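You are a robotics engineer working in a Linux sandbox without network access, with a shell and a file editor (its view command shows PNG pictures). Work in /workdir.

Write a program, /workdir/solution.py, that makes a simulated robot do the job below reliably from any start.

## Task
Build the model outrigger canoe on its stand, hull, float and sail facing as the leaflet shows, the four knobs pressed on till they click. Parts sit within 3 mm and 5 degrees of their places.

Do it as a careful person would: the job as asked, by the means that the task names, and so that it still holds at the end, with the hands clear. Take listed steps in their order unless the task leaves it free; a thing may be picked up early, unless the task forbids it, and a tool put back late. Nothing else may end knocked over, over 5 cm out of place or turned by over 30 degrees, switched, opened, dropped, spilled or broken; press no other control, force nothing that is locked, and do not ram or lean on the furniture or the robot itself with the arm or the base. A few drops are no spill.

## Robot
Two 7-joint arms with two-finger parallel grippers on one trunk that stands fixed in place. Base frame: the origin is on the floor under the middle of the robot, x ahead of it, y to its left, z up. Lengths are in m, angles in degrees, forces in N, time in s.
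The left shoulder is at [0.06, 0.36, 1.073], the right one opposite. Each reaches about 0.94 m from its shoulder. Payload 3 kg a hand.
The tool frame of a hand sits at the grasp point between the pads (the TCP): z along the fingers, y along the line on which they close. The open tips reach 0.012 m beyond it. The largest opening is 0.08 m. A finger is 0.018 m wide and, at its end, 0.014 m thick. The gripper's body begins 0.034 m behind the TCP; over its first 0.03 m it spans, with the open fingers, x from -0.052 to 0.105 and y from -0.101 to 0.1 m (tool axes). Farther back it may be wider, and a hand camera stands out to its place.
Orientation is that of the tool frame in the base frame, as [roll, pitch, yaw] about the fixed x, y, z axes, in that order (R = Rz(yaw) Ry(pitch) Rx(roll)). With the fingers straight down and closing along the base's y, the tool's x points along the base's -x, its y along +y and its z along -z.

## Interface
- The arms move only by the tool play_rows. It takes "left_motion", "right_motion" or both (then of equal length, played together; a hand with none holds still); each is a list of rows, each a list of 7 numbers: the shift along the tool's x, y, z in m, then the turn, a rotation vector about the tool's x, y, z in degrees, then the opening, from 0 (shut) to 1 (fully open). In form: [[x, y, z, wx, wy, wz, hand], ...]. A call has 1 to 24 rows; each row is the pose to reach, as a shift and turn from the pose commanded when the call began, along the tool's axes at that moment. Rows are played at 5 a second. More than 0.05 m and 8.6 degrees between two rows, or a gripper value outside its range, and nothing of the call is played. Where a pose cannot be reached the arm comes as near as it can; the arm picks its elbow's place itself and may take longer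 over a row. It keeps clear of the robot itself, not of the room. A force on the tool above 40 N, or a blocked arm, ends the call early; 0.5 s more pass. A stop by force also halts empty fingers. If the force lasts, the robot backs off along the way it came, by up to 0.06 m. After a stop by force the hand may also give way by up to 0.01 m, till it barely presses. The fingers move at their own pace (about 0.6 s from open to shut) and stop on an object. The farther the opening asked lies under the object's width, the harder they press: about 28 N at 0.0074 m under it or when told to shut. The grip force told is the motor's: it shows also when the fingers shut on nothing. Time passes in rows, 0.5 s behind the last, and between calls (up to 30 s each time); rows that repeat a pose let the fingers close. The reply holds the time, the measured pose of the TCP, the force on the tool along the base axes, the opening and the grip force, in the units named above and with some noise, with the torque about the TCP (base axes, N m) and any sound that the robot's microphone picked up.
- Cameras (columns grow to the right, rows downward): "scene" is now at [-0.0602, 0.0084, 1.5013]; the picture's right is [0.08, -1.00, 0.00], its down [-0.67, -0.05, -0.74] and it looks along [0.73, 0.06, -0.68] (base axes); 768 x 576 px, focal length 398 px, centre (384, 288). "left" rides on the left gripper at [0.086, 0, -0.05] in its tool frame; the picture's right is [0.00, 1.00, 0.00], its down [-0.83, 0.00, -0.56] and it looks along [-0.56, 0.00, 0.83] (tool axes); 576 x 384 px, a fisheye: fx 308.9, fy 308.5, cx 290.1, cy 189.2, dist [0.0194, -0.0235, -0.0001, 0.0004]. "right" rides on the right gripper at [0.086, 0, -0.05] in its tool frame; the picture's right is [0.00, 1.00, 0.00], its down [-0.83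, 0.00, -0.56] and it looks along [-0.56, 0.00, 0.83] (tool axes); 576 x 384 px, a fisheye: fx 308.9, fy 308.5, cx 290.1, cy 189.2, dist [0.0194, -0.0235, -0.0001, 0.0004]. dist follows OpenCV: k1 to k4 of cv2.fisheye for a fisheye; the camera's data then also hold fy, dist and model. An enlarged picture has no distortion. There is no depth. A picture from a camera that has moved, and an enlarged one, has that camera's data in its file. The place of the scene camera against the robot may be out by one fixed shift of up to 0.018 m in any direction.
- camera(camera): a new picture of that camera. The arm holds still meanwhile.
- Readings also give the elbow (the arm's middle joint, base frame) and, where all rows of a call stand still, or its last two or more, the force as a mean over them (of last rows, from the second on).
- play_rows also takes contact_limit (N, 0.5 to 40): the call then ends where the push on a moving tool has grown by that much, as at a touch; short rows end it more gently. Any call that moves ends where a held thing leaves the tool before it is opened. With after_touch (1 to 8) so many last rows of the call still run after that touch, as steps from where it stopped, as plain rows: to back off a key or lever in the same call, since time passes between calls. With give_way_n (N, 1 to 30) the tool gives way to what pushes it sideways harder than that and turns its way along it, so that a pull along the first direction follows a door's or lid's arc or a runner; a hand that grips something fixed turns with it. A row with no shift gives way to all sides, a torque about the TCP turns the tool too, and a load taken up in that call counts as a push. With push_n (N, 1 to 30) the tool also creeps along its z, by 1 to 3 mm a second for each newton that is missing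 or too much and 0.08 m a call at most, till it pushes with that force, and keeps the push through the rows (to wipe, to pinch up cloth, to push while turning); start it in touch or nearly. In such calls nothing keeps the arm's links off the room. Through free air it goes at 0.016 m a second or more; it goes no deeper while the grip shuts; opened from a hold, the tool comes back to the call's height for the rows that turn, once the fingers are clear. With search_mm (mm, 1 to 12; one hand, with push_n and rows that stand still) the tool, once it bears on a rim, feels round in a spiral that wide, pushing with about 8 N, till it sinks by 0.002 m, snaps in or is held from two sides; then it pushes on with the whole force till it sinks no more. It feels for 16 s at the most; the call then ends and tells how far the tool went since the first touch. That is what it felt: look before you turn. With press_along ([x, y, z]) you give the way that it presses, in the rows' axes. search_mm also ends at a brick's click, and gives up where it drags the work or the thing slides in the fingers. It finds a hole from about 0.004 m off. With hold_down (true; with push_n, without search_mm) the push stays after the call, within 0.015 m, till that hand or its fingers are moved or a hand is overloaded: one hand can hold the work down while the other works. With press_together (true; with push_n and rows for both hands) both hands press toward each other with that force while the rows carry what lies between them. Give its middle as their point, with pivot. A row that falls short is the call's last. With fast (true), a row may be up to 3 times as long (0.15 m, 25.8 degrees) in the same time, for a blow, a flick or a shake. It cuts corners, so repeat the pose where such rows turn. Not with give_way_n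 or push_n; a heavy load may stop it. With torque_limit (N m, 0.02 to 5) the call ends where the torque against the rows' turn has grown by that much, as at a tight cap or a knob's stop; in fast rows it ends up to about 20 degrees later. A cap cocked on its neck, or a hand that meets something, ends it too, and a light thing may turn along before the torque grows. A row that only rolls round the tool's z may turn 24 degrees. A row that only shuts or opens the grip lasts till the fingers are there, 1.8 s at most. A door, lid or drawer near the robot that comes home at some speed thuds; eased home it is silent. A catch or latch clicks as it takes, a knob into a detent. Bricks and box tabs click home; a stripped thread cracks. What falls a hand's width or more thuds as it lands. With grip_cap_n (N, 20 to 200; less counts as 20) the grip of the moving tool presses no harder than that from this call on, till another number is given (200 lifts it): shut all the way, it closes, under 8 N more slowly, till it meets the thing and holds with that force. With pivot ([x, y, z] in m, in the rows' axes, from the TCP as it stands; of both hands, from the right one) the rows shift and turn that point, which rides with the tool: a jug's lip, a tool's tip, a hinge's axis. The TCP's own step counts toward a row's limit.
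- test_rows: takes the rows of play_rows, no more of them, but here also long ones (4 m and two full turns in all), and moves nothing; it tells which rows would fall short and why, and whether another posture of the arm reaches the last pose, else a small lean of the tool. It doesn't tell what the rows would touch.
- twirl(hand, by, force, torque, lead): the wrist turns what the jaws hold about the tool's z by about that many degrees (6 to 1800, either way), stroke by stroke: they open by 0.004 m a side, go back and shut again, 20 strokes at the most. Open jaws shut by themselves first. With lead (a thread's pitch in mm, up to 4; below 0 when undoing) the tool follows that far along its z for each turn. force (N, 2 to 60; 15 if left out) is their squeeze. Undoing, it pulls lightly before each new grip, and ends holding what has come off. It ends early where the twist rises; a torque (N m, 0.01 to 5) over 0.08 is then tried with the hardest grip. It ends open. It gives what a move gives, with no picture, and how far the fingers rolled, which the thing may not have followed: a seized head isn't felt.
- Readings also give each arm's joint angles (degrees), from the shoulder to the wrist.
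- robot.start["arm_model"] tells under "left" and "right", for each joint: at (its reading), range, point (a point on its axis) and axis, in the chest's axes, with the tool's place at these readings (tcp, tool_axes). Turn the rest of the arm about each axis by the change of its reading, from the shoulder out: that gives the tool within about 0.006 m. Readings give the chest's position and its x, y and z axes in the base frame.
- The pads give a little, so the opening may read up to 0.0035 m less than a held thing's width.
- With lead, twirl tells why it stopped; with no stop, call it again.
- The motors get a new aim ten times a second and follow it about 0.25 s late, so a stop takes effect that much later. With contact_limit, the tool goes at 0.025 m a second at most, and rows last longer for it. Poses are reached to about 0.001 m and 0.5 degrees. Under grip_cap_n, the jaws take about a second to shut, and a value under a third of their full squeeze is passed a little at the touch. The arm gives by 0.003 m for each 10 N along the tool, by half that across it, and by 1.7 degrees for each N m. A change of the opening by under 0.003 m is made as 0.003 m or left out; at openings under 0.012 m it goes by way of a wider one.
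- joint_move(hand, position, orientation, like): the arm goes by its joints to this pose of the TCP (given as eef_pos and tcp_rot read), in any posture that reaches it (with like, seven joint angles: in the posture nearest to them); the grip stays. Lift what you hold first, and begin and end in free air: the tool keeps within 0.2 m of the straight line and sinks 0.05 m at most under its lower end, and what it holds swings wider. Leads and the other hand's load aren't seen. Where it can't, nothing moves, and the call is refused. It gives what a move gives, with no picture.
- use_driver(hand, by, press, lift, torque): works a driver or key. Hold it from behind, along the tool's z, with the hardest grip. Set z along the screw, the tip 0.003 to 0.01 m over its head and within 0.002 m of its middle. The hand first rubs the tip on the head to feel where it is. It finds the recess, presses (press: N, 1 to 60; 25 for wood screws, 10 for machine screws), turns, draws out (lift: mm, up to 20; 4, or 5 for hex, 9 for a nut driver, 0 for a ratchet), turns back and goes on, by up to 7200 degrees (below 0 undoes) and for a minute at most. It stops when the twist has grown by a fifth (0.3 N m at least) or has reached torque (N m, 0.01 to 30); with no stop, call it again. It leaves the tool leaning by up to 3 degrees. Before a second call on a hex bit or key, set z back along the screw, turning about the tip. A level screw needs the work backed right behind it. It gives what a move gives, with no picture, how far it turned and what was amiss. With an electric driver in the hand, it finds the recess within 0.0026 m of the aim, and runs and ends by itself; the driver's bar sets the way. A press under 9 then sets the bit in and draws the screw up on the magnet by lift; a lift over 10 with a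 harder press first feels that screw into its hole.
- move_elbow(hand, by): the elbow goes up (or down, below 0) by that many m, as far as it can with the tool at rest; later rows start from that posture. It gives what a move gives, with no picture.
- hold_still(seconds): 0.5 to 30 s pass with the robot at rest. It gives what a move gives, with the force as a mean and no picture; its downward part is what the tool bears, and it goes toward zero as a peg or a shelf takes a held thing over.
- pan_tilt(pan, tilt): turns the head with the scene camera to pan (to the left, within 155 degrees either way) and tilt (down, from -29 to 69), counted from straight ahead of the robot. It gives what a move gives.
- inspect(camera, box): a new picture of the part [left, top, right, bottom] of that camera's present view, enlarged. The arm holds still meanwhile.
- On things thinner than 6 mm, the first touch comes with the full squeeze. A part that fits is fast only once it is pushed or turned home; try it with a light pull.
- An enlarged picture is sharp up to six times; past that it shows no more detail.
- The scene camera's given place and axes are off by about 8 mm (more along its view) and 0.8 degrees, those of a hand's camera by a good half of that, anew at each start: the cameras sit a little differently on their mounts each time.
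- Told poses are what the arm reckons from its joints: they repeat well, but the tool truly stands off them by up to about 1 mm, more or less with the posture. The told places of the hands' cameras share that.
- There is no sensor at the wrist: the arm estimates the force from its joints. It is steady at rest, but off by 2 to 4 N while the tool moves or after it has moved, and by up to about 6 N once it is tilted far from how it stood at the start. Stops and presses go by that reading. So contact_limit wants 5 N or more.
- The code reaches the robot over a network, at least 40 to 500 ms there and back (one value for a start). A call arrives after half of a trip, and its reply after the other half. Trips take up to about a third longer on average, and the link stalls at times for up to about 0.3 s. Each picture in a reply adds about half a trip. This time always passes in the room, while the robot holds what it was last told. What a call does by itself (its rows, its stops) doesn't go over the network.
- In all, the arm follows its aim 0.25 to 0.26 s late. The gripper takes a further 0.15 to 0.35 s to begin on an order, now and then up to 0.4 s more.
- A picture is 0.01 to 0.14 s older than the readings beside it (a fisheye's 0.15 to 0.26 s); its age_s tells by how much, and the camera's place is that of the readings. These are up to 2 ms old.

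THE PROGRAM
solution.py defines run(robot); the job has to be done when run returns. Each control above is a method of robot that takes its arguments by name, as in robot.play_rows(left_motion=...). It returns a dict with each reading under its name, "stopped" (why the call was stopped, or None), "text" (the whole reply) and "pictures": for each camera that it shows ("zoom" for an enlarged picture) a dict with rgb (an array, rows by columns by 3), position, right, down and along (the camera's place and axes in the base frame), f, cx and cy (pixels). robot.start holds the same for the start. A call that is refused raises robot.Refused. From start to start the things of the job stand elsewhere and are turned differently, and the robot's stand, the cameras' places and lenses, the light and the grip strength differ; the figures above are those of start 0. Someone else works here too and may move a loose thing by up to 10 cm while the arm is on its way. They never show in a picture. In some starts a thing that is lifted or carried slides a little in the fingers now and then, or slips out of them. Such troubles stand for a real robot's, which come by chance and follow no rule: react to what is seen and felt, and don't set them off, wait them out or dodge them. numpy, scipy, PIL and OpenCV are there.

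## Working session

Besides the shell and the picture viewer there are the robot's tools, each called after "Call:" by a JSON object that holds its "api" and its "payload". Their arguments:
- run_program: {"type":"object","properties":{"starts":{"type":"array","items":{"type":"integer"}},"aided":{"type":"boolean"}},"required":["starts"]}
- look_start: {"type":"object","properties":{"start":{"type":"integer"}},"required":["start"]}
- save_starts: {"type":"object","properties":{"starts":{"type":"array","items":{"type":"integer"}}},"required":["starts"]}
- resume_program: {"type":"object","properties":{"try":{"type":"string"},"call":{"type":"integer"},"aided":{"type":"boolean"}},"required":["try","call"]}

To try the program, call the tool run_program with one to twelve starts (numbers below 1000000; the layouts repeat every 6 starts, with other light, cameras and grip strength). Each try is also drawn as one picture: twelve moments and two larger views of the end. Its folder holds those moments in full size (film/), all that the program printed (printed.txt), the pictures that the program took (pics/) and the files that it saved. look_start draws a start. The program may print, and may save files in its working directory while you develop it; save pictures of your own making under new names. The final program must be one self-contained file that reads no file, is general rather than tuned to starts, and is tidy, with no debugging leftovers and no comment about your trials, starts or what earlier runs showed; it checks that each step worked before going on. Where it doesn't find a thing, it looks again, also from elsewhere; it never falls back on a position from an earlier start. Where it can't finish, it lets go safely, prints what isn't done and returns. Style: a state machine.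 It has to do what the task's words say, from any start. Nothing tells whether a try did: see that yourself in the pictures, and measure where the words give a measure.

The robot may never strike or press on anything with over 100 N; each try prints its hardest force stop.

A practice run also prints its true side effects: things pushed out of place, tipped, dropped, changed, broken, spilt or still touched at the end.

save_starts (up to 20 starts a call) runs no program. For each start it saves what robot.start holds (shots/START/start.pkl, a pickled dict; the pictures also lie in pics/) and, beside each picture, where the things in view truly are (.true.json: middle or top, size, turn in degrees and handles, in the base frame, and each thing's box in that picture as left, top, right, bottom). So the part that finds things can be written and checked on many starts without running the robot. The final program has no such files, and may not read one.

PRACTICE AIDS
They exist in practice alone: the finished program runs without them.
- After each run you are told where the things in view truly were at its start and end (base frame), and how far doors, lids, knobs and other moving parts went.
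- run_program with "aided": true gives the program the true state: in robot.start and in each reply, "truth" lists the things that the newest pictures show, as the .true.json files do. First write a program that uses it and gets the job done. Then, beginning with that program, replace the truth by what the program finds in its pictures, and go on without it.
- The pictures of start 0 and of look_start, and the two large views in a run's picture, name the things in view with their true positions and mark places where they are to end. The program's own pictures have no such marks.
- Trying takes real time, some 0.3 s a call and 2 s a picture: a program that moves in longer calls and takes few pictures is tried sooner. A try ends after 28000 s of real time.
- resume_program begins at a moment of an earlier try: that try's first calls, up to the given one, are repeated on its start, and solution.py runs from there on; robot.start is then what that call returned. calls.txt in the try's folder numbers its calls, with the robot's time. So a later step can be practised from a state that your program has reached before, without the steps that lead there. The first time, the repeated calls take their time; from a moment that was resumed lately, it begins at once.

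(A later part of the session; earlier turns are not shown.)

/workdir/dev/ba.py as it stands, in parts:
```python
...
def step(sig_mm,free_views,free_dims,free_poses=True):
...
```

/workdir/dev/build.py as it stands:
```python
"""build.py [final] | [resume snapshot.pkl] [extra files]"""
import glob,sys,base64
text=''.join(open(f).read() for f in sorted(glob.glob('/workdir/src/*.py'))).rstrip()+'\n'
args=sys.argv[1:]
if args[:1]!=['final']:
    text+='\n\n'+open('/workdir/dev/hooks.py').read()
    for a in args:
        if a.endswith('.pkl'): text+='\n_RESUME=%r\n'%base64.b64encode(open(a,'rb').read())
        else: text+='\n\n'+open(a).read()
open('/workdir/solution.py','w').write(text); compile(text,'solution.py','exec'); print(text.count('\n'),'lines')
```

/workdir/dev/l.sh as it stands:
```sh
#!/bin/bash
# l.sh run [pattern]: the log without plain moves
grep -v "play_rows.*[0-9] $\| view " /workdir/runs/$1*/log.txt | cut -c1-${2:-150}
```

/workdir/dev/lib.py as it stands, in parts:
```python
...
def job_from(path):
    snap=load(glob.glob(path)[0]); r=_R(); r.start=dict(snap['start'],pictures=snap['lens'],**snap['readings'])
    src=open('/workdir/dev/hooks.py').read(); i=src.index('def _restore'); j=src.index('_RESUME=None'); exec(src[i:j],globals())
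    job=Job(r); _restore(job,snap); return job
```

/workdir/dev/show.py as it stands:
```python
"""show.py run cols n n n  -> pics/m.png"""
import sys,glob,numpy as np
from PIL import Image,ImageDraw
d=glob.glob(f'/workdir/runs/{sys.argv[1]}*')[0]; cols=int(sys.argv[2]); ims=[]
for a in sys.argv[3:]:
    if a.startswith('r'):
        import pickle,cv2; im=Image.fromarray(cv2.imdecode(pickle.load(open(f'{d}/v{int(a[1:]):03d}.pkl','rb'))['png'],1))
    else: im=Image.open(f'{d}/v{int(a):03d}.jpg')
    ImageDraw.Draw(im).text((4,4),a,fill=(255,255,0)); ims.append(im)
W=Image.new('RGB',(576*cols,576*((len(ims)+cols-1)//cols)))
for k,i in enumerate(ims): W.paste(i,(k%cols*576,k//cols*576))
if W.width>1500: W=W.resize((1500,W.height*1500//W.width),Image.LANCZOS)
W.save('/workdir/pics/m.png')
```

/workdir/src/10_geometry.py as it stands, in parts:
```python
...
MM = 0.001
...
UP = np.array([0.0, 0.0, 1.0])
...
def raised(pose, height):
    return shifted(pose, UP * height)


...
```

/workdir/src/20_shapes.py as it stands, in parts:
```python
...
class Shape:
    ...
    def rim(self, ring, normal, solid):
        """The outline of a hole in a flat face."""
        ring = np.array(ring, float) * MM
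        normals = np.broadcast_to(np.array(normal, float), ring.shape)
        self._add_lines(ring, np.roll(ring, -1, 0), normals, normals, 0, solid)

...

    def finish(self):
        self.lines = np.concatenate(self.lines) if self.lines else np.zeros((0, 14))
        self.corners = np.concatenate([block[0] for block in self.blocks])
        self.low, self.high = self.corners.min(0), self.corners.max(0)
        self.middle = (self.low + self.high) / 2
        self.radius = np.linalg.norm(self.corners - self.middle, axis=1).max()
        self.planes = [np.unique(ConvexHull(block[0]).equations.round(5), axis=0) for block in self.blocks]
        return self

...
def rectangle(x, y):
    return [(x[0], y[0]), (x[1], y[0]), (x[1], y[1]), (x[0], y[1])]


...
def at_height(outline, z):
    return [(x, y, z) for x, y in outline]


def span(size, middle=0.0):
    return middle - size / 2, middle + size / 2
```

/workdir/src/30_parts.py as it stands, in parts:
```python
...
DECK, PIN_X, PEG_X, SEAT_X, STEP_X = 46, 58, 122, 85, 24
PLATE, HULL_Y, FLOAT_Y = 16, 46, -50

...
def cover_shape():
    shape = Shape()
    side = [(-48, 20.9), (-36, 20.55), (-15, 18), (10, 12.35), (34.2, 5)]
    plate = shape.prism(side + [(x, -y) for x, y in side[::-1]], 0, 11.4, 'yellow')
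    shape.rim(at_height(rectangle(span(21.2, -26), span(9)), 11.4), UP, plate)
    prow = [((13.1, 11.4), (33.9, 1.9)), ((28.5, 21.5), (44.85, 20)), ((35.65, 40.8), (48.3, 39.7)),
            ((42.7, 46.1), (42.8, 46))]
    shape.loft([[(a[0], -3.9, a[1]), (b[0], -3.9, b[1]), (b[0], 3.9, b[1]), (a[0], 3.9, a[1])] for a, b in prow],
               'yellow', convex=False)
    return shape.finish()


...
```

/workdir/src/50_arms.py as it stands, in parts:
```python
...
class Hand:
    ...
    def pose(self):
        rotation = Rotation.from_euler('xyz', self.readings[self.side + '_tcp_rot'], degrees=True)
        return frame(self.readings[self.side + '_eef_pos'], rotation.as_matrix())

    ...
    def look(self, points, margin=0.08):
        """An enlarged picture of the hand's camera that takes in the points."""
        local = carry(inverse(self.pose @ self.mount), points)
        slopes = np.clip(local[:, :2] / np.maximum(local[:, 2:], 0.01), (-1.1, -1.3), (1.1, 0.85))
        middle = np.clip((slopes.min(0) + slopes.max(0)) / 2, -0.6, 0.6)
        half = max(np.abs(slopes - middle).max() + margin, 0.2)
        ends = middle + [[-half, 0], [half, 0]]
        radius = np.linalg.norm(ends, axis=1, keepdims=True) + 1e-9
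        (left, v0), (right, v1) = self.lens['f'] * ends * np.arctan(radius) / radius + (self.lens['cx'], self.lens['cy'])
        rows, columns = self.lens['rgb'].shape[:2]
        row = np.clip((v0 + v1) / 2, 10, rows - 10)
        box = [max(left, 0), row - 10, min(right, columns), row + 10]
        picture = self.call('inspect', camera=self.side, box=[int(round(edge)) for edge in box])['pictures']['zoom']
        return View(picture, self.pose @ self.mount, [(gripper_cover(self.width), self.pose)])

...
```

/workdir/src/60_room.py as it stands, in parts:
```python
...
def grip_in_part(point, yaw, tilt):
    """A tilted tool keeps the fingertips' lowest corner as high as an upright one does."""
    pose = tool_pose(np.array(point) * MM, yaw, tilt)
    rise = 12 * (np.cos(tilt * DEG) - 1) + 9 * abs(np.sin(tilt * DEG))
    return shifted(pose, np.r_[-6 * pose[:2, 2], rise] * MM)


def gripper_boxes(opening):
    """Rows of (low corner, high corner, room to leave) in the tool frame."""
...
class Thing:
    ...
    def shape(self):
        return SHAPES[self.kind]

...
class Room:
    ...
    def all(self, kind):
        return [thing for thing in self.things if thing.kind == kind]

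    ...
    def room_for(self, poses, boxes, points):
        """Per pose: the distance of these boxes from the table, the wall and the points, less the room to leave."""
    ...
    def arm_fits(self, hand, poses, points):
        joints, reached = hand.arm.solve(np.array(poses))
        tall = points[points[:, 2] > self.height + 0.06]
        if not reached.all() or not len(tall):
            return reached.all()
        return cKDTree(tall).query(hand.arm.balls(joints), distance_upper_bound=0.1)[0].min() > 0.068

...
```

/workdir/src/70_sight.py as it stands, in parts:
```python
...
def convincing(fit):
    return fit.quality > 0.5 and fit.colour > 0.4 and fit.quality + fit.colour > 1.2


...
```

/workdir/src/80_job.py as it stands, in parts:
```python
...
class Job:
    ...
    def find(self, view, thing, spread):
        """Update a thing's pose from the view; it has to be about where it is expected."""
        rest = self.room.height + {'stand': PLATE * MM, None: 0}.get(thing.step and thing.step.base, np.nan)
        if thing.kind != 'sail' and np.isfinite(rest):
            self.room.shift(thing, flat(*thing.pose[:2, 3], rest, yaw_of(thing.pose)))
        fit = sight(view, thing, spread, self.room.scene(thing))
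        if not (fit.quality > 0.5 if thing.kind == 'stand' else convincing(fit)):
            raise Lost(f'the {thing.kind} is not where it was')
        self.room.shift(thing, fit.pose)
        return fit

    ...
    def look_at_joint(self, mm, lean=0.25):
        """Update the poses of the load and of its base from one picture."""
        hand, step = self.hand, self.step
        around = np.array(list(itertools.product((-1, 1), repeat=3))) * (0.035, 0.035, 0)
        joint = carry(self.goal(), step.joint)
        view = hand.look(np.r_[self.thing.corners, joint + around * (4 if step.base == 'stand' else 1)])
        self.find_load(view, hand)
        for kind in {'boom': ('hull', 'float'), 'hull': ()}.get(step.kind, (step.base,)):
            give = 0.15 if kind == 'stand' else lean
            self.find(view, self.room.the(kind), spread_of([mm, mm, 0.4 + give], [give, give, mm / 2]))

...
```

View /workdir/pics/m.png

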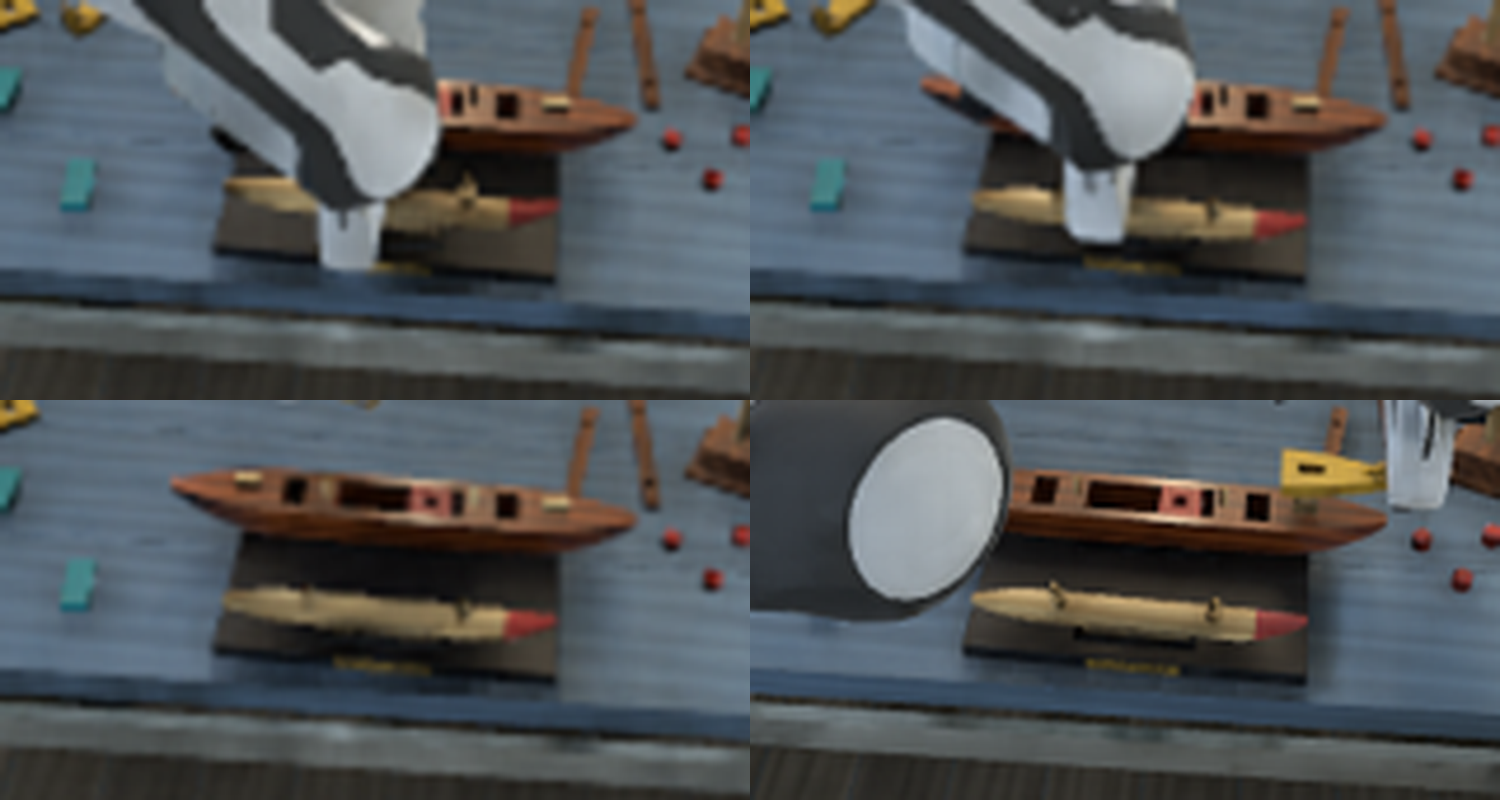

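```bash
cd /workdir && python3 - <<'E'
p='src/20_shapes.py'; s=open(p).read()
s=s.replace('''    def finish(self):
        self.lines = np.concatenate(self.lines) if self.lines else np.zeros((0, 14))
''','''    def finish(self):
        pieces = []
        for line in itertools.chain(*self.lines):
            ends = np.linspace(line[0:3], line[3:6], 2 + int(np.linalg.norm(line[3:6] - line[0:3]) / (50 * MM)))
            pieces += [np.r_[start, end, line[6:]] for start, end in zip(ends, ends[1:])]
        self.lines = np.reshape(pieces, (-1, 14))
''')
open(p,'w').write(s)
p='src/30_parts.py'; s=open(p).read()
s=s.replace('''    shape.rim(at_height(rectangle(span(21.2, -26), span(9)), 11.4), UP, plate)
''','''    slot = rectangle(span(21.2, -26), span(9))
    shape.rim(at_height(slot, 11.4), UP, plate)
    mirrored = [(x, -y) for x, y in side]
    walls = [side[:3] + slot[2:], mirrored[:3] + slot[:2], [side[0], mirrored[0], slot[0], slot[3]],
             side[2:] + mirrored[2:]]
    shape.blocks = [(np.array(at_height(wall, 0) + at_height(wall, 11.4)) * MM, 'yellow', plate) for wall in walls]
''')
s=s.replace("PLATE, HULL_Y, FLOAT_Y = 16, 46, -50","PLATE, HULL_Y, FLOAT_Y = 16, 45.4, -50.5")
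open(p,'w').write(s)
p='src/80_job.py'; s=open(p).read()
s=s.replace("joint + around * (4 if step.base == 'stand' else 1)])","joint + around])").replace("* (0.035, 0.035, 0)","* (0.09, 0.09, 0)")
s=s.replace("if not (fit.quality > 0.5 if thing.kind == 'stand' else convincing(fit)):","if fit.quality < 0.5 or (fit.colour < 0.1 and thing.kind != 'stand'):")
open(p,'w').write(s)
p='src/50_arms.py'; s=open(p).read()
s=s.replace("(-1.1, -1.3), (1.1, 0.85))","(-1.0, -1.3), (1.0, 0.75))")
open(p,'w').write(s)
E
grep -n "solid = len" src/20_shapes.py; python3 dev/build.py
```

```text
24:        solid = len(self.blocks)
1566 lines
```

Call:
{"api": "run_program", "payload": {"starts": [0]}}

```text
start 0: the program ran to its end; ended at 237 s after 126 calls; force stops 0; side effects: cn cover1 is still touched; picture: runs/022_start0/film.png
truly, at the start (base frame, m): canoe stand middle [0.804, 0.092, 0.751], turned -93.0 degrees; canoe hull middle [0.643, 0.061, 0.772], turned -81.0 degrees; outrigger float middle [0.865, 0.28, 0.772], turned 0.0 degrees; canoe sail middle [0.852, -0.254, 0.859], turned 155.0 degrees; deck cover middle [0.826, 0.35, 0.763], turned 163.0 degrees; canoe seat middle [0.606, 0.308, 0.749], turned -85.0 degrees; cross boom middle [0.788, -0.093, 0.745], turned -10.0 degrees; deck cover middle [0.842, 0.444, 0.763], turned 35.0 degrees; canoe seat middle [0.707, 0.4, 0.749], turned -92.0 degrees; cross boom middle [0.809, -0.151, 0.745], turned 2.0 degrees; boom knob middle [0.655, -0.194, 0.747], turned 160.0 degrees; boom knob middle [0.641, -0.245, 0.747], turned 145.0 degrees; boom knob middle [0.697, -0.166, 0.747], turned 165.0 degrees; boom knob middle [0.706, -0.224, 0.747], turned 162.0 degrees; mast holder middle [0.796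, -0.229, 0.756], turned 155.0 degrees; leaflet middle [1.037, 0.025, 0.873], turned -88.0 degrees
truly, at the end (base frame, m): canoe stand middle [0.626, 0.061, 0.751], turned -92.0 degrees; canoe hull middle [0.671, 0.06, 0.789], turned -92.0 degrees; outrigger float middle [0.576, 0.062, 0.789], turned -92.0 degrees; canoe sail middle [0.852, -0.254, 0.859], turned 155.0 degrees; deck cover middle [0.666, -0.089, 0.826], turned -92.0 degrees; canoe seat middle [0.606, 0.308, 0.749], turned -85.0 degrees; cross boom middle [0.788, -0.093, 0.745], turned -10.0 degrees; deck cover middle [0.677, 0.207, 0.835], turned 88.0 degrees; canoe seat middle [0.707, 0.4, 0.749], turned -92.0 degrees; cross boom middle [0.809, -0.151, 0.745], turned 2.0 degrees; boom knob middle [0.655, -0.194, 0.747], turned 160.0 degrees; boom knob middle [0.641, -0.245, 0.747], turned 145.0 degrees; boom knob middle [0.697, -0.166, 0.747], turned 165.0 degrees; boom knob middle [0.706, -0.224, 0.747], turned 162.0 degrees; leaflet middle [1.037, 0.025, 0.873], turned -88.0 degrees
hull sits [-0.3  -0.36  0.55] [ 0.27  0.33 -0.01]
float sits [-0.65  2.73 -2.05] [-0.68  0.22 -0.25]
bow cover sits [ 0.58 -0.16  0.51] [ 0.56 -0.06  0.73]
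trouble: the hull is not where it was
```

```bash
cd /workdir && dev/l.sh 022 | sed -n '/== bring hull/,$p' | head -120
```

```text
== bring hull (call 40, 15s cpu)
   fit stand q 0.71 c 0.47 n 444 d [-0.   -0.57 -0.41  0.13 -0.43  0.16] sd 0.14 at [625.5  60.8 739.6] -92.1 [-0.4 -0.1]
   fit stand q 0.71 c -0.92 n 361 d [-0.75  0.63 -0.91  0.39  0.05 -0.2 ] sd 0.16 at [624.8  61.4 739.1] -92.3 [ 0.  -0.4]
   fit hull q 0.82 c 0.76 n 605 d [-0.05 -0.03 -0.03 -0.03  0.07 -0.02] sd 0.06 at [670.2  58.8 781.5] -92.1 [-0.1 -0. ]
== align hull (call 47, 19s cpu)
   fit hull q 0.83 c 0.76 n 604 d [ 0.02  0.01 -0.01  0.   -0.03  0.  ] sd 0.06 at [670.4  59.5 767.3] -92.2 [-0.1 -0.5]
SAY   apart 0.27136425743502285 0.28146991405165694
SAY   miss [-0.1  -0.12 -0.1 ]
== enter hull (call 50, 19s cpu)
SAY   sunk [-0.1  -0.52  0.8 ]
   fit hull q 0.82 c 0.76 n 604 d [-0.04 -0.09 -0.02 -0.13  0.06  0.01] sd 0.06 at [670.3  58.7 756.3] -92.2 [ 0.1 -0.4]
SAY   entered [-0.15 -0.61  0.78] [ 0.   0.8 -2.6] 0.3217863790713458
== seat hull (call 52, 20s cpu)
   fit hull q 0.82 c 0.77 n 604 d [ 0.   -0.01 -0.01 -0.01 -0.   -0.  ] sd 0.06 at [670.5  58.7 756.2] -92.2 [ 0.1 -0.3]
SAY   seated [ 0.06 -0.68  0.67] [ 0.   1.2 -1.4] 0.3217863790713458
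== check hull (call 56, 20s cpu)
   fit stand q 0.74 c -0.39 n 276 d [ 0.02  0.01 -0.57 -0.12  0.04  0.05] sd 0.16 at [625.1  61.1 739.4] -92.1 [0.  0.1]
   fit hull q 0.85 c 0.86 n 500 d [-0.3  -0.36 -0.04  0.14  0.36 -0.01] sd 0.10 at [670.2  59.1 756. ] -92.1 [ 0.4 -0.1]
SAY hull sits [-0.3  -0.36  0.55] [ 0.27  0.33 -0.01]
== choose hull (call 57, 21s cpu)
== pick float (call 57, 21s cpu)
   fit float q 0.76 c 0.80 n 290 d [-3.18  0.34  0.46 -0.01  0.09  0.31] sd 0.11 at [864.  280.1 740.5] 0.3 [0.1 0. ]
   fit float q 0.72 c 0.69 n 296 d [-0.17 -0.21  0.81 -0.01 -0.04 -0.  ] sd 0.09 at [863.8 279.9 740.8] 0.3 [-0.  0.]
   fit float q 0.65 c 0.91 n 280 d [-0.74  0.07 -3.25 -0.14  1.55  0.19] sd 0.21 at [863.2 280.  757.2] 0.3 [1.4 0. ]
   fit float q 0.65 c 0.89 n 273 d [-0.81  0.07 -3.54 -0.14  1.76  0.2 ] sd 0.23 at [863.2 280.  756.9] 0.3 [1.7 0. ]
== bring float (call 67, 23s cpu)
   fit float q 0.64 c 0.79 n 298 d [-0.06 -0.21  0.28 -0.19  0.02 -0.05] sd 0.20 at [574.4  62.  781.7] -92.3 [0.2 0.6]
   fit float q 0.64 c 0.79 n 299 d [-0.06 -0.22  0.29 -0.2   0.03 -0.04] sd 0.20 at [574.5  62.  781.7] -92.3 [0.2 0.7]
   fit stand q 0.74 c 0.47 n 229 d [ 1.03  0.13 -0.04 -0.18  0.01 -0.08] sd 0.09 at [626.2  61.3 740. ] -92.2 [0.  0.2]
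== align float (call 70, 25s cpu)
   fit float q 0.65 c 0.70 n 298 d [-0.02 -0.05  0.19 -0.16  0.03 -0.03] sd 0.20 at [575.3  63.1 768.7] -92.3 [-0.2  0.2]
   fit float q 0.65 c 0.70 n 298 d [-0.02 -0.09  0.24 -0.21  0.04 -0.02] sd 0.20 at [575.3  63.1 768.8] -92.3 [-0.2  0.3]
   fit stand q 0.71 c 0.44 n 282 d [-0.14  0.18 -0.29 -0.14  0.17  0.08] sd 0.07 at [626.   61.4 739.7] -92.1 [0.2 0.1]
SAY   apart 1.0298949792138399 0.4172399473344294
SAY   miss [-0.54  0.01 -0.46]
== enter float (call 73, 26s cpu)
SAY   sunk [0.31 0.47 1.93]
   fit float q 0.66 c 0.71 n 296 d [-0.03 -0.13  0.3  -0.46  0.03 -0.08] sd 0.20 at [575.9  63.7 758.1] -92.3 [-0.2  1. ]
   fit float q 0.66 c 0.71 n 294 d [-0.05 -0.12  0.28 -0.45  0.04 -0.09] sd 0.21 at [575.9  63.7 758.1] -92.4 [-0.2  1. ]
   fit stand q 0.63 c 0.36 n 252 d [ 0.12 -0.79 -0.22 -0.26 -0.09  0.03] sd 0.12 at [626.2  60.7 739.8] -92.1 [-0.1  0.3]
SAY   entered [0.23 1.13 2.38] [-0.2  1.3  4.8] 0.2715139011068644
== seat float (call 75, 26s cpu)
   fit float q 0.68 c 0.59 n 293 d [-0.16 -0.53  0.41 -1.08  0.19 -0.15] sd 0.22 at [575.9  63.6 757.1] -92.5 [0. 2.]
   fit float q 0.68 c 0.59 n 297 d [-0.16 -0.45  0.43 -1.07  0.19 -0.14] sd 0.22 at [575.9  63.7 757.1] -92.5 [0. 2.]
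   fit stand q 0.65 c 0.28 n 252 d [ 0.09 -0.33 -0.33 -0.14  0.09  0.04] sd 0.13 at [626.2  60.3 739.7] -92.0 [0.1 0.1]
SAY   seated [0.13 1.44 1.3 ] [-1.2  1.3  6.8] 0.16896742722619387
== check float (call 79, 27s cpu)
   fit stand q 0.63 c 0.73 n 258 d [ 0.86 -0.38  3.34  0.95 -0.26 -0.19] sd 0.11 at [627.1  59.9 743.3] -92.2 [-0.3 -0.9]
   fit float q 0.77 c 0.75 n 255 d [-0.65  2.73  1.09  0.27 -0.04 -0.25] sd 0.12 at [575.9  64.4 757.1] -92.5 [-0.  -0.3]
SAY float sits [-0.65  2.73 -2.05] [-0.68  0.22 -0.25]
== choose float (call 80, 28s cpu)
== pick bow cover (call 80, 28s cpu)
   fit cover q 0.84 c 1.00 n 315 d [ 0.42  0.14 -0.08 -0.02 -0.02 -1.19] sd 0.12 at [826.9 349.4 739.9] 163.1 [-0.  0.]
   fit cover q 0.85 c 1.00 n 332 d [-0.87 -0.14 -0.36 -0.04 -0.06 -0.04] sd 0.11 at [826.  349.3 739.6] 163.1 [-0.1  0. ]
   fit cover q 0.85 c 1.00 n 301 d [-0.26 -0.04 -0.95  0.16  0.41 -0.09] sd 0.09 at [826.1 349.4 758.4] 163.1 [0.2 0.2]
== bring bow cover (call 90, 30s cpu)
   fit cover q 0.85 c 1.00 n 228 d [ 0.02  0.07  0.06  0.31 -0.02  0.  ] sd 0.10 at [667.  -92.7 834.4] -92.2 [-0.1 -1.1]
   fit hull q 0.94 c 0.59 n 145 d [-0.79  2.75  0.12 -0.06 -0.02  0.21] sd 0.38 at [671.3  60.3 756.1] -92.0 [-0.   0.1]
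== align bow cover (call 93, 31s cpu)
   fit cover q 0.81 c 1.00 n 228 d [-0.03 -0.04  0.02  0.01  0.13 -0.03] sd 0.10 at [665.4 -87.5 819.5] -91.9 [ 0.  -0.3]
   fit hull q 0.86 c 0.36 n 174 d [ 0.05 -0.06  0.26 -0.06  0.01 -0.04] sd 0.37 at [671.3  60.2 756.3] -92.1 [0.  0.1]
SAY   apart 0.7614358068018684 0.3814934964121601
SAY   miss [ 0.31  0.5  -0.39]
SAY   miss [ 0.11 -0.7  -0.09]
SAY   miss [ 0.41 -0.1   0.31]
SAY   miss [-0.39 -0.4  -0.09]
SAY   miss [-0.19 -0.   -0.49]
== enter bow cover (call 100, 32s cpu)
SAY   sunk [-0.39  0.3   7.41]
   fit cover q 0.82 c 1.00 n 228 d [-0.02 -0.02  0.01 -0.05  0.04 -0.03] sd 0.10 at [665.6 -87.4 809.6] -91.9 [ 0.1 -0.3]
   fit hull q 0.83 c 0.47 n 189 d [-0.45  0.6   0.28  0.12  0.25  0.1 ] sd 0.96 at [670.9  60.8 756.3] -92.0 [ 0.2 -0.1]
SAY   entered [-0.36 -0.17  7.75] [ 0.1 -0.4  1.8] 0.27745362610835383
== seat bow cover (call 102, 33s cpu)
   fit cover q 0.88 c 1.00 n 228 d [ 0.    0.04 -0.02  0.09 -0.08  0.02] sd 0.10 at [666.1 -87.9 802.5] -91.9 [ 0.  -0.3]
   fit hull q 0.87 c 0.59 n 213 d [ 1.22 -0.5  -0.25 -0.12 -0.68 -0.27] sd 0.82 at [672.1  60.3 755.8] -92.3 [-0.7  0.1]
SAY   seated [ 0.23 -0.4   0.64] [-0.6  1.   1.8] 0.6857015644594011
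== check bow cover (call 106, 33s cpu)
   fit hull q 0.68 c 0.51 n 196 d [-0.05  0.12 -0.24  0.17 -0.14 -0.25] sd 0.53 at [672.1  60.4 755.8] -92.5 [-0.1 -0.2]
   fit cover q 0.89 c 1.00 n 245 d [ 0.58 -0.16  0.51  0.56 -0.06  0.73] sd 0.15 at [666.1 -87.7 801.8] -91.8 [-0.2 -0.7]
SAY bow cover sits [ 0.58 -0.16  0.51] [ 0.56 -0.06  0.73]
== choose bow cover (call 107, 34s cpu)
== pick stern cover (call 107, 34s cpu)
   fit cover q 0.77 c 0.99 n 361 d [-1.88 -0.08 -0.62 -0.02 -0.03  0.32] sd 0.12 at [841.2 443.5 739.4] 35.3 [-0.  0.]
   fit cover q 0.87 c 0.98 n 388 d [ 0.04 -0.28 -1.   -0.14 -0.07  0.03] sd 0.09 at [841.2 443.3 739. ] 35.3 [-0.1  0.1]
   fit cover q 0.85 c 0.99 n 361 d [-0.25 -0.05 -0.16  0.12 -0.04 -0.07] sd 0.07 at [840.7 443.6 758.2] 35.3 [-0.1  0.1]
== bring stern cover (call 117, 36s cpu)
   fit cover q 0.81 c 1.00 n 293 d [ 0.04 -0.01  0.02  0.1  -0.06  0.01] sd 0.08 at [678.3 208.1 833.2] 87.3 [-0.5 -0.4]
   fit hull q 0.85 c 0.25 n 169 d [-1.89 -0.84 -0.02  0.02  0.02  0.2 ] sd 0.46 at [670.2  59.6 756. ] -92.3 [ 0. -0.]
== align stern cover (call 120, 37s cpu)
   fit cover q 0.81 c 1.00 n 290 d [-0.02  0.02 -0.01 -0.03  0.06  0.02] sd 0.08 at [677.  207.4 818.2] 87.9 [ 0.1 -0.3]
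   fit hull q 0.82 c 0.18 n 188 d [ 0.56 -0.32  0.06  0.03  0.02  0.06] sd 0.40 at [670.7  59.3 756.1] -92.2 [ 0. -0.]
SAY   apart 0.6513114372806781 0.2770182191238675
SAY   miss [-0.57 -0.03 -0.42]
SAY   miss [-0.07 -0.13 -0.62]
== enter stern cover (call 124, 38s cpu)
SAY   sunk [0.18 0.07 7.98]
   fit cover q 0.82 c 1.00 n 290 d [-0.01  0.01 -0.    0.04 -0.04  0.01] sd 0.08 at [676.7 207.2 810.2] 87.9 [ 0.  -0.3]
   fit hull q 0.84 c 0.08 n 189 d [ 0.09 -0.12  0.15 -0.21 -0.17  0.03] sd 1.09 at [670.8  59.1 756.1] -92.2 [-0.2  0.2]
SAY trouble: the hull is not where it was
```

```bash
cd /workdir && grep " view " runs/022*/log.txt | tail -16 | tr '\n' ';'; sed -i "s/if fit.quality < 0.5 or (fit.colour < 0.1 and thing.kind != 'stand'):/if fit.quality < 0.5 or (fit.colour < 0.1 and thing.kind != 'stand' and not thing.step):/" src/80_job.py; python3 dev/build.py; python3 dev/show.py 022 3 23 27 28 30 35 36
```

```text
c77 view 26 left f=259;c80 view 27 left f=237;c83 view 28 left f=479;c85 view 29 left f=443;c90 view 30 left f=334;c93 view 31 left f=264;c95 view 32 left f=264;c102 view 33 left f=264;c104 view 34 left f=264;c107 view 35 left f=375;c110 view 36 left f=442;c112 view 37 left f=411;c117 view 38 left f=324;c120 view 39 left f=264;c122 view 40 left f=264;c126 view 41 left f=264;1566 lines
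```

View /workdir/pics/m.png

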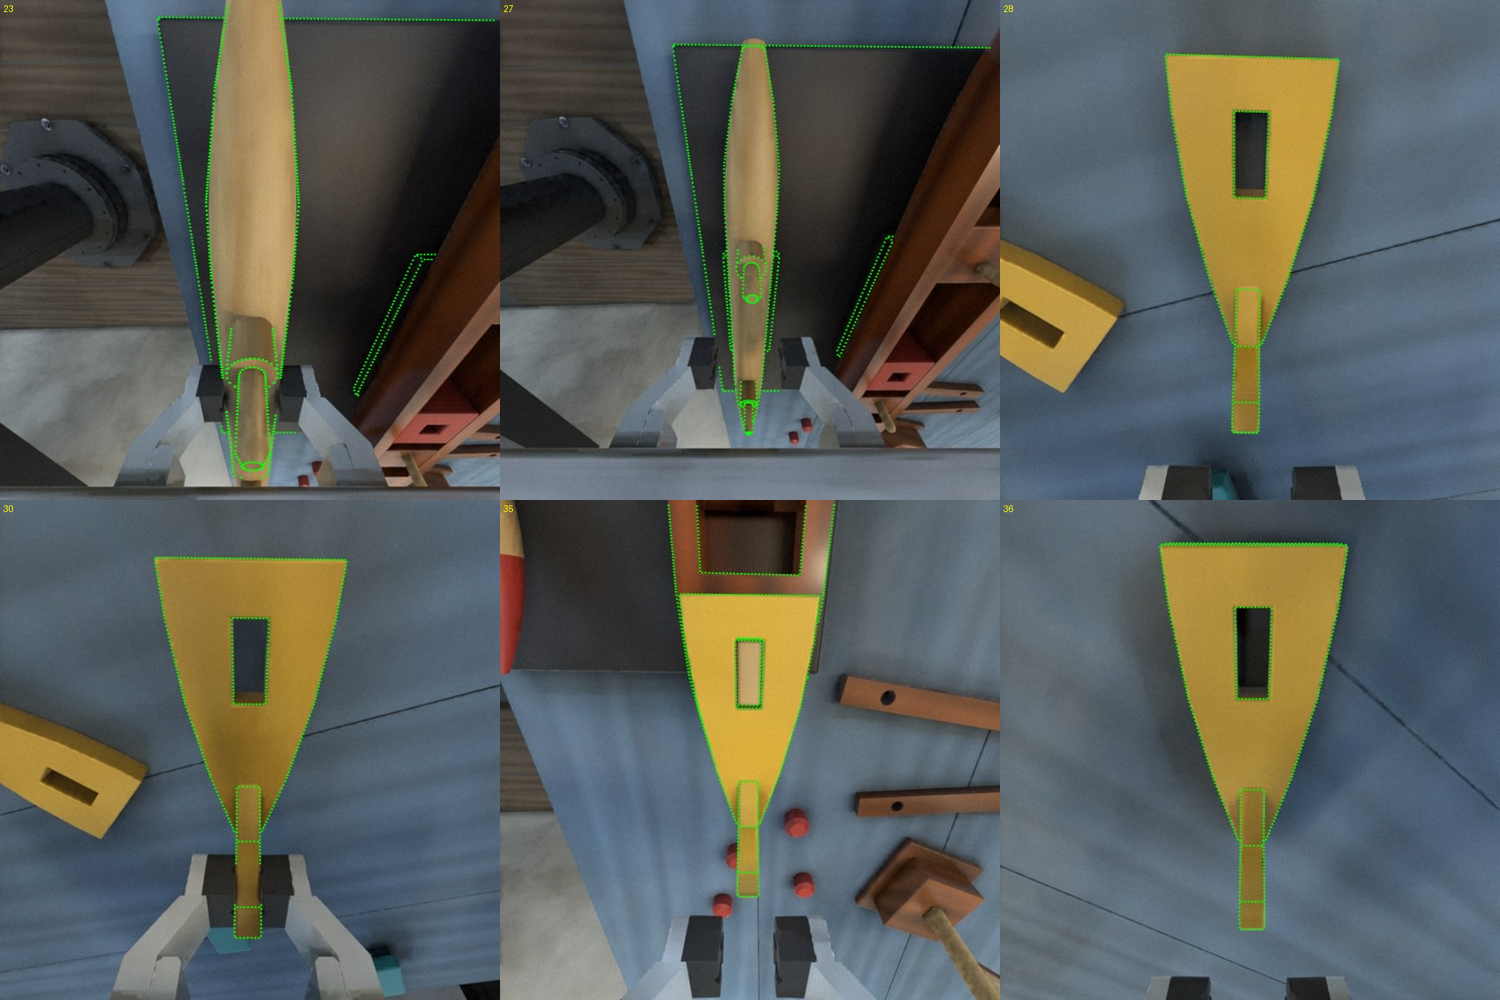

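Call:
{"api": "run_program", "payload": {"starts": [0]}}

```text
start 0: the program ran to its end; ended at 404 s after 214 calls; force stops 0; side effects: none; picture: runs/023_start0/film.png
truly, at the start (base frame, m): canoe stand middle [0.804, 0.092, 0.751], turned -93.0 degrees; canoe hull middle [0.643, 0.061, 0.772], turned -81.0 degrees; outrigger float middle [0.865, 0.28, 0.772], turned 0.0 degrees; canoe sail middle [0.852, -0.254, 0.859], turned 155.0 degrees; deck cover middle [0.826, 0.35, 0.763], turned 163.0 degrees; canoe seat middle [0.606, 0.308, 0.749], turned -85.0 degrees; cross boom middle [0.788, -0.093, 0.745], turned -10.0 degrees; deck cover middle [0.842, 0.444, 0.763], turned 35.0 degrees; canoe seat middle [0.707, 0.4, 0.749], turned -92.0 degrees; cross boom middle [0.809, -0.151, 0.745], turned 2.0 degrees; boom knob middle [0.655, -0.194, 0.747], turned 160.0 degrees; boom knob middle [0.641, -0.245, 0.747], turned 145.0 degrees; boom knob middle [0.697, -0.166, 0.747], turned 165.0 degrees; boom knob middle [0.706, -0.224, 0.747], turned 162.0 degrees; mast holder middle [0.796, -0.229, 0.756], turned 155.0 degrees; leaflet middle [1.037, 0.025, 0.873], turned -88.0 degrees
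truly, at the end (base frame, m): canoe stand middle [0.625, 0.059, 0.751], turned -92.0 degrees; canoe hull middle [0.67, 0.057, 0.789], turned -92.0 degrees; outrigger float middle [0.576, 0.061, 0.789], turned -92.0 degrees; canoe sail middle [0.852, -0.254, 0.859], turned 155.0 degrees; deck cover middle [0.666, -0.091, 0.826], turned -91.0 degrees; canoe seat middle [0.667, -0.028, 0.802], turned -92.0 degrees; cross boom middle [0.621, 0.002, 0.808], turned 178.0 degrees; deck cover middle [0.674, 0.205, 0.826], turned 88.0 degrees; canoe seat middle [0.673, 0.142, 0.802], turned -91.0 degrees; cross boom middle [0.809, -0.151, 0.745], turned 2.0 degrees; boom knob middle [0.655, -0.194, 0.747], turned 160.0 degrees; boom knob middle [0.641, -0.245, 0.747], turned 145.0 degrees; boom knob middle [0.697, -0.166, 0.747], turned 165.0 degrees; boom knob middle [0.706, -0.224, 0.747], turned 162.0 degrees; mast holder middle [0.796, -0.229, 0.756], turned 155.0 degrees; leaflet middle [1.037, 0.025, 0.873], turned -88.0 degrees
hull sits [-0.45  0.04  0.72] [0.19 0.3  0.03]
float sits [1.77 0.48 2.64] [1.05 0.69 0.24]
bow cover sits [ 0.54  0.23 -0.17] [0.89 0.24 0.14]
stern cover sits [-0.53 -0.36  0.28] [ 0.16 -0.06  0.29]
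bow seat sits [-0.04 -0.64  0.03] [-1.07 -0.33  0.01]
stern seat sits [ 0.36  0.69 -0.13] [ 1.34 -0.2   0.24]
bow boom sits [ 0.19  0.48 -0.11] [-0.08 -0.23 -0.05]
trouble: no grip serves the stern boom
```

```bash
cd /workdir && dev/l.sh 023 | grep "SAY\|==" | sed -n '/== align bow cover/,$p' | grep -v "== choose\|== check\|== seat\|== bring\|== enter" | cut -c1-110; cat > /tmp/a.py <<'E'
import sys; sys.path.insert(0,'/workdir/dev')
from lib import *
job=job_from('runs/023*/s0214_pick.pkl'); room=job.room
th=[t for t in room.all('boom') if not t.step][0]; h=job.hands['right']
pts=np.concatenate([t.cloud for t in room.things]); print(th.pose)
for x in (-60,-48,60):
  for tilt in (0,16,-16):
    p=th.pose@grip_in_part((x,0,13.5),0,tilt); poses=[raised(p,r) for r in (0,.045)]
    print(x,tilt,(room.room_for(poses,gripper_boxes(.026),pts)*1e3).round(1)[0],room.arm_fits(h,poses,pts))
E
python3 /tmp/a.py
```

```text
== align bow cover (call 94, 34s cpu)
SAY   apart 0.7197284518741958 0.15877905178738597
SAY   miss [-0.29 -0.19 -0.1 ]
SAY   miss [-0.59  0.81 -0.5 ]
SAY   miss [ 0.01 -0.29 -0.1 ]
SAY   miss [ 0.21 -0.09  0.4 ]
SAY   sunk [ 0.41 -0.09  6.7 ]
SAY   entered [ 0.5  -0.01  7.26] [-0.4  0.7  1.6] 0.3282487471643233
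SAY   seated [ 0.61 -0.15  1.62] [0.7 0.7 1.4] 0.576527807176214
SAY bow cover sits [ 0.54  0.23 -0.17] [0.89 0.24 0.14]
== pick stern cover (call 107, 36s cpu)
== align stern cover (call 120, 40s cpu)
SAY   apart 0.7148526308430895 0.18030979550931836
SAY   miss [0.33 0.05 0.19]
SAY   miss [0.43 0.05 0.49]
SAY   miss [ 0.33 -0.25 -0.71]
SAY   miss [ 0.13 -0.05 -0.01]
SAY   sunk [0.23 0.05 7.19]
SAY   entered [-0.12 -0.17  7.59] [2.4 0.6 0.9] 0.7109094196838442
SAY   seated [-0.49 -0.3   0.1 ] [1.4 0.6 0.6] 0.8770222238593423
SAY stern cover sits [-0.53 -0.36  0.28] [ 0.16 -0.06  0.29]
== pick bow seat (call 133, 42s cpu)
== align bow seat (call 146, 46s cpu)
SAY   apart 0.5463773541210819 0.3175846915414818
SAY   miss [-0.15  0.36 -0.65]
SAY   miss [ 0.25 -0.04 -0.05]
SAY   miss [ 0.15 -0.14 -0.05]
SAY   sunk [-0.05 -0.14  6.25]
SAY   entered [ 0.15 -1.72  5.92] [ 1.1 -0.7  1.2] 0.17439450414510724
SAY   seated [-0.09 -1.89  1.28] [ 0.4 -0.3  1.7] 0.2068187384352904
SAY bow seat sits [-0.04 -0.64  0.03] [-1.07 -0.33  0.01]
== pick stern seat (call 158, 49s cpu)
== align stern seat (call 171, 53s cpu)
SAY   apart 0.8656354619378194 4.792418315109864
SAY   apart 1.0057091089051013 0.3155597097326191
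SAY   miss [-0.62  0.35  0.39]
SAY   miss [-0.52 -0.75 -0.01]
SAY   miss [-0.22 -0.15 -0.71]
SAY   miss [0.43 0.25 0.49]
SAY   miss [-0.42  0.25  0.19]
SAY   miss [-0.02  0.15 -0.11]
SAY   sunk [0.18 0.35 6.19]
SAY   entered [0.24 1.24 6.  ] [0.5 0.  0.2] 0.12983548430780248
SAY   seated [0.43 1.32 1.02] [-0.7 -0.2  1.5] 0.20304722286754084
SAY stern seat sits [ 0.36  0.69 -0.13] [ 1.34 -0.2   0.24]
== pick bow boom (call 188, 56s cpu)
== align bow boom (call 202, 63s cpu)
SAY   apart 0.3016238374893399 0.48204350120746237
SAY   miss [ 0.38 -0.62  0.24]
SAY   miss [ 0.58 -0.32 -0.46]
SAY   miss [-0.32  0.48  0.54]
SAY   sunk [-0.05 -0.15 13.64]
SAY   entered [ 0.49 -0.65 14.44] [ 0.4  0.9 -0.9] 0.36392707600903457
SAY   seated [0.24 0.35 0.22] [0.4 0.2 1.5] 0.06023433654063685
SAY bow boom sits [ 0.19  0.48 -0.11] [-0.08 -0.23 -0.05]
== pick stern boom (call 214, 65s cpu)
SAY trouble: no grip serves the stern boom
[[ 1.    -0.022  0.     0.81 ]
 [ 0.022  1.     0.001 -0.153]
 [-0.    -0.001  1.     0.738]
 [ 0.     0.     0.     1.   ]]
-60 0 [10.9  4.8 17.  -1.8  7.4 15.  -0.8 16.1 17.9 -0.8 16.1 18. ] True
-60 16 [-1.7 -3.  17.  -3.  17.  15.  -0.8 14.1 10.9 -0.8 15.5 17.2] False
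-60 -16 [16.4  4.3 17.   5.  -2.4 -3.3 -0.8 15.5 17.8 -0.8 15.5 17.8] True
-48 0 [-0.4 -3.  17.  -1.8 17.  15.  -0.8 10.8  7.1 -0.8 16.1 18. ] True
-48 16 [-3.  -3.  17.   1.3 17.  15.  -0.8  7.8  0.6 -0.8 15.5 17.2] False
-48 -16 [11.8  8.3 17.   5.1 -1.8  8.2 -0.8 15.  12.7 -0.8 15.5 17.2] True
60 0 [17.  -3.  17.  17.  17.  15.  -0.9 16.1 18.  -0.9 16.1 18. ] False
60 16 [17.   1.8 17.  17.  17.  15.  -0.9 15.5 17.8 -0.9 15.5 17.8] False
60 -16 [ 7.3 -3.  17.  11.1 17.  15.  -0.8 15.5 17.2 -0.9 15.7 17.4] False
```

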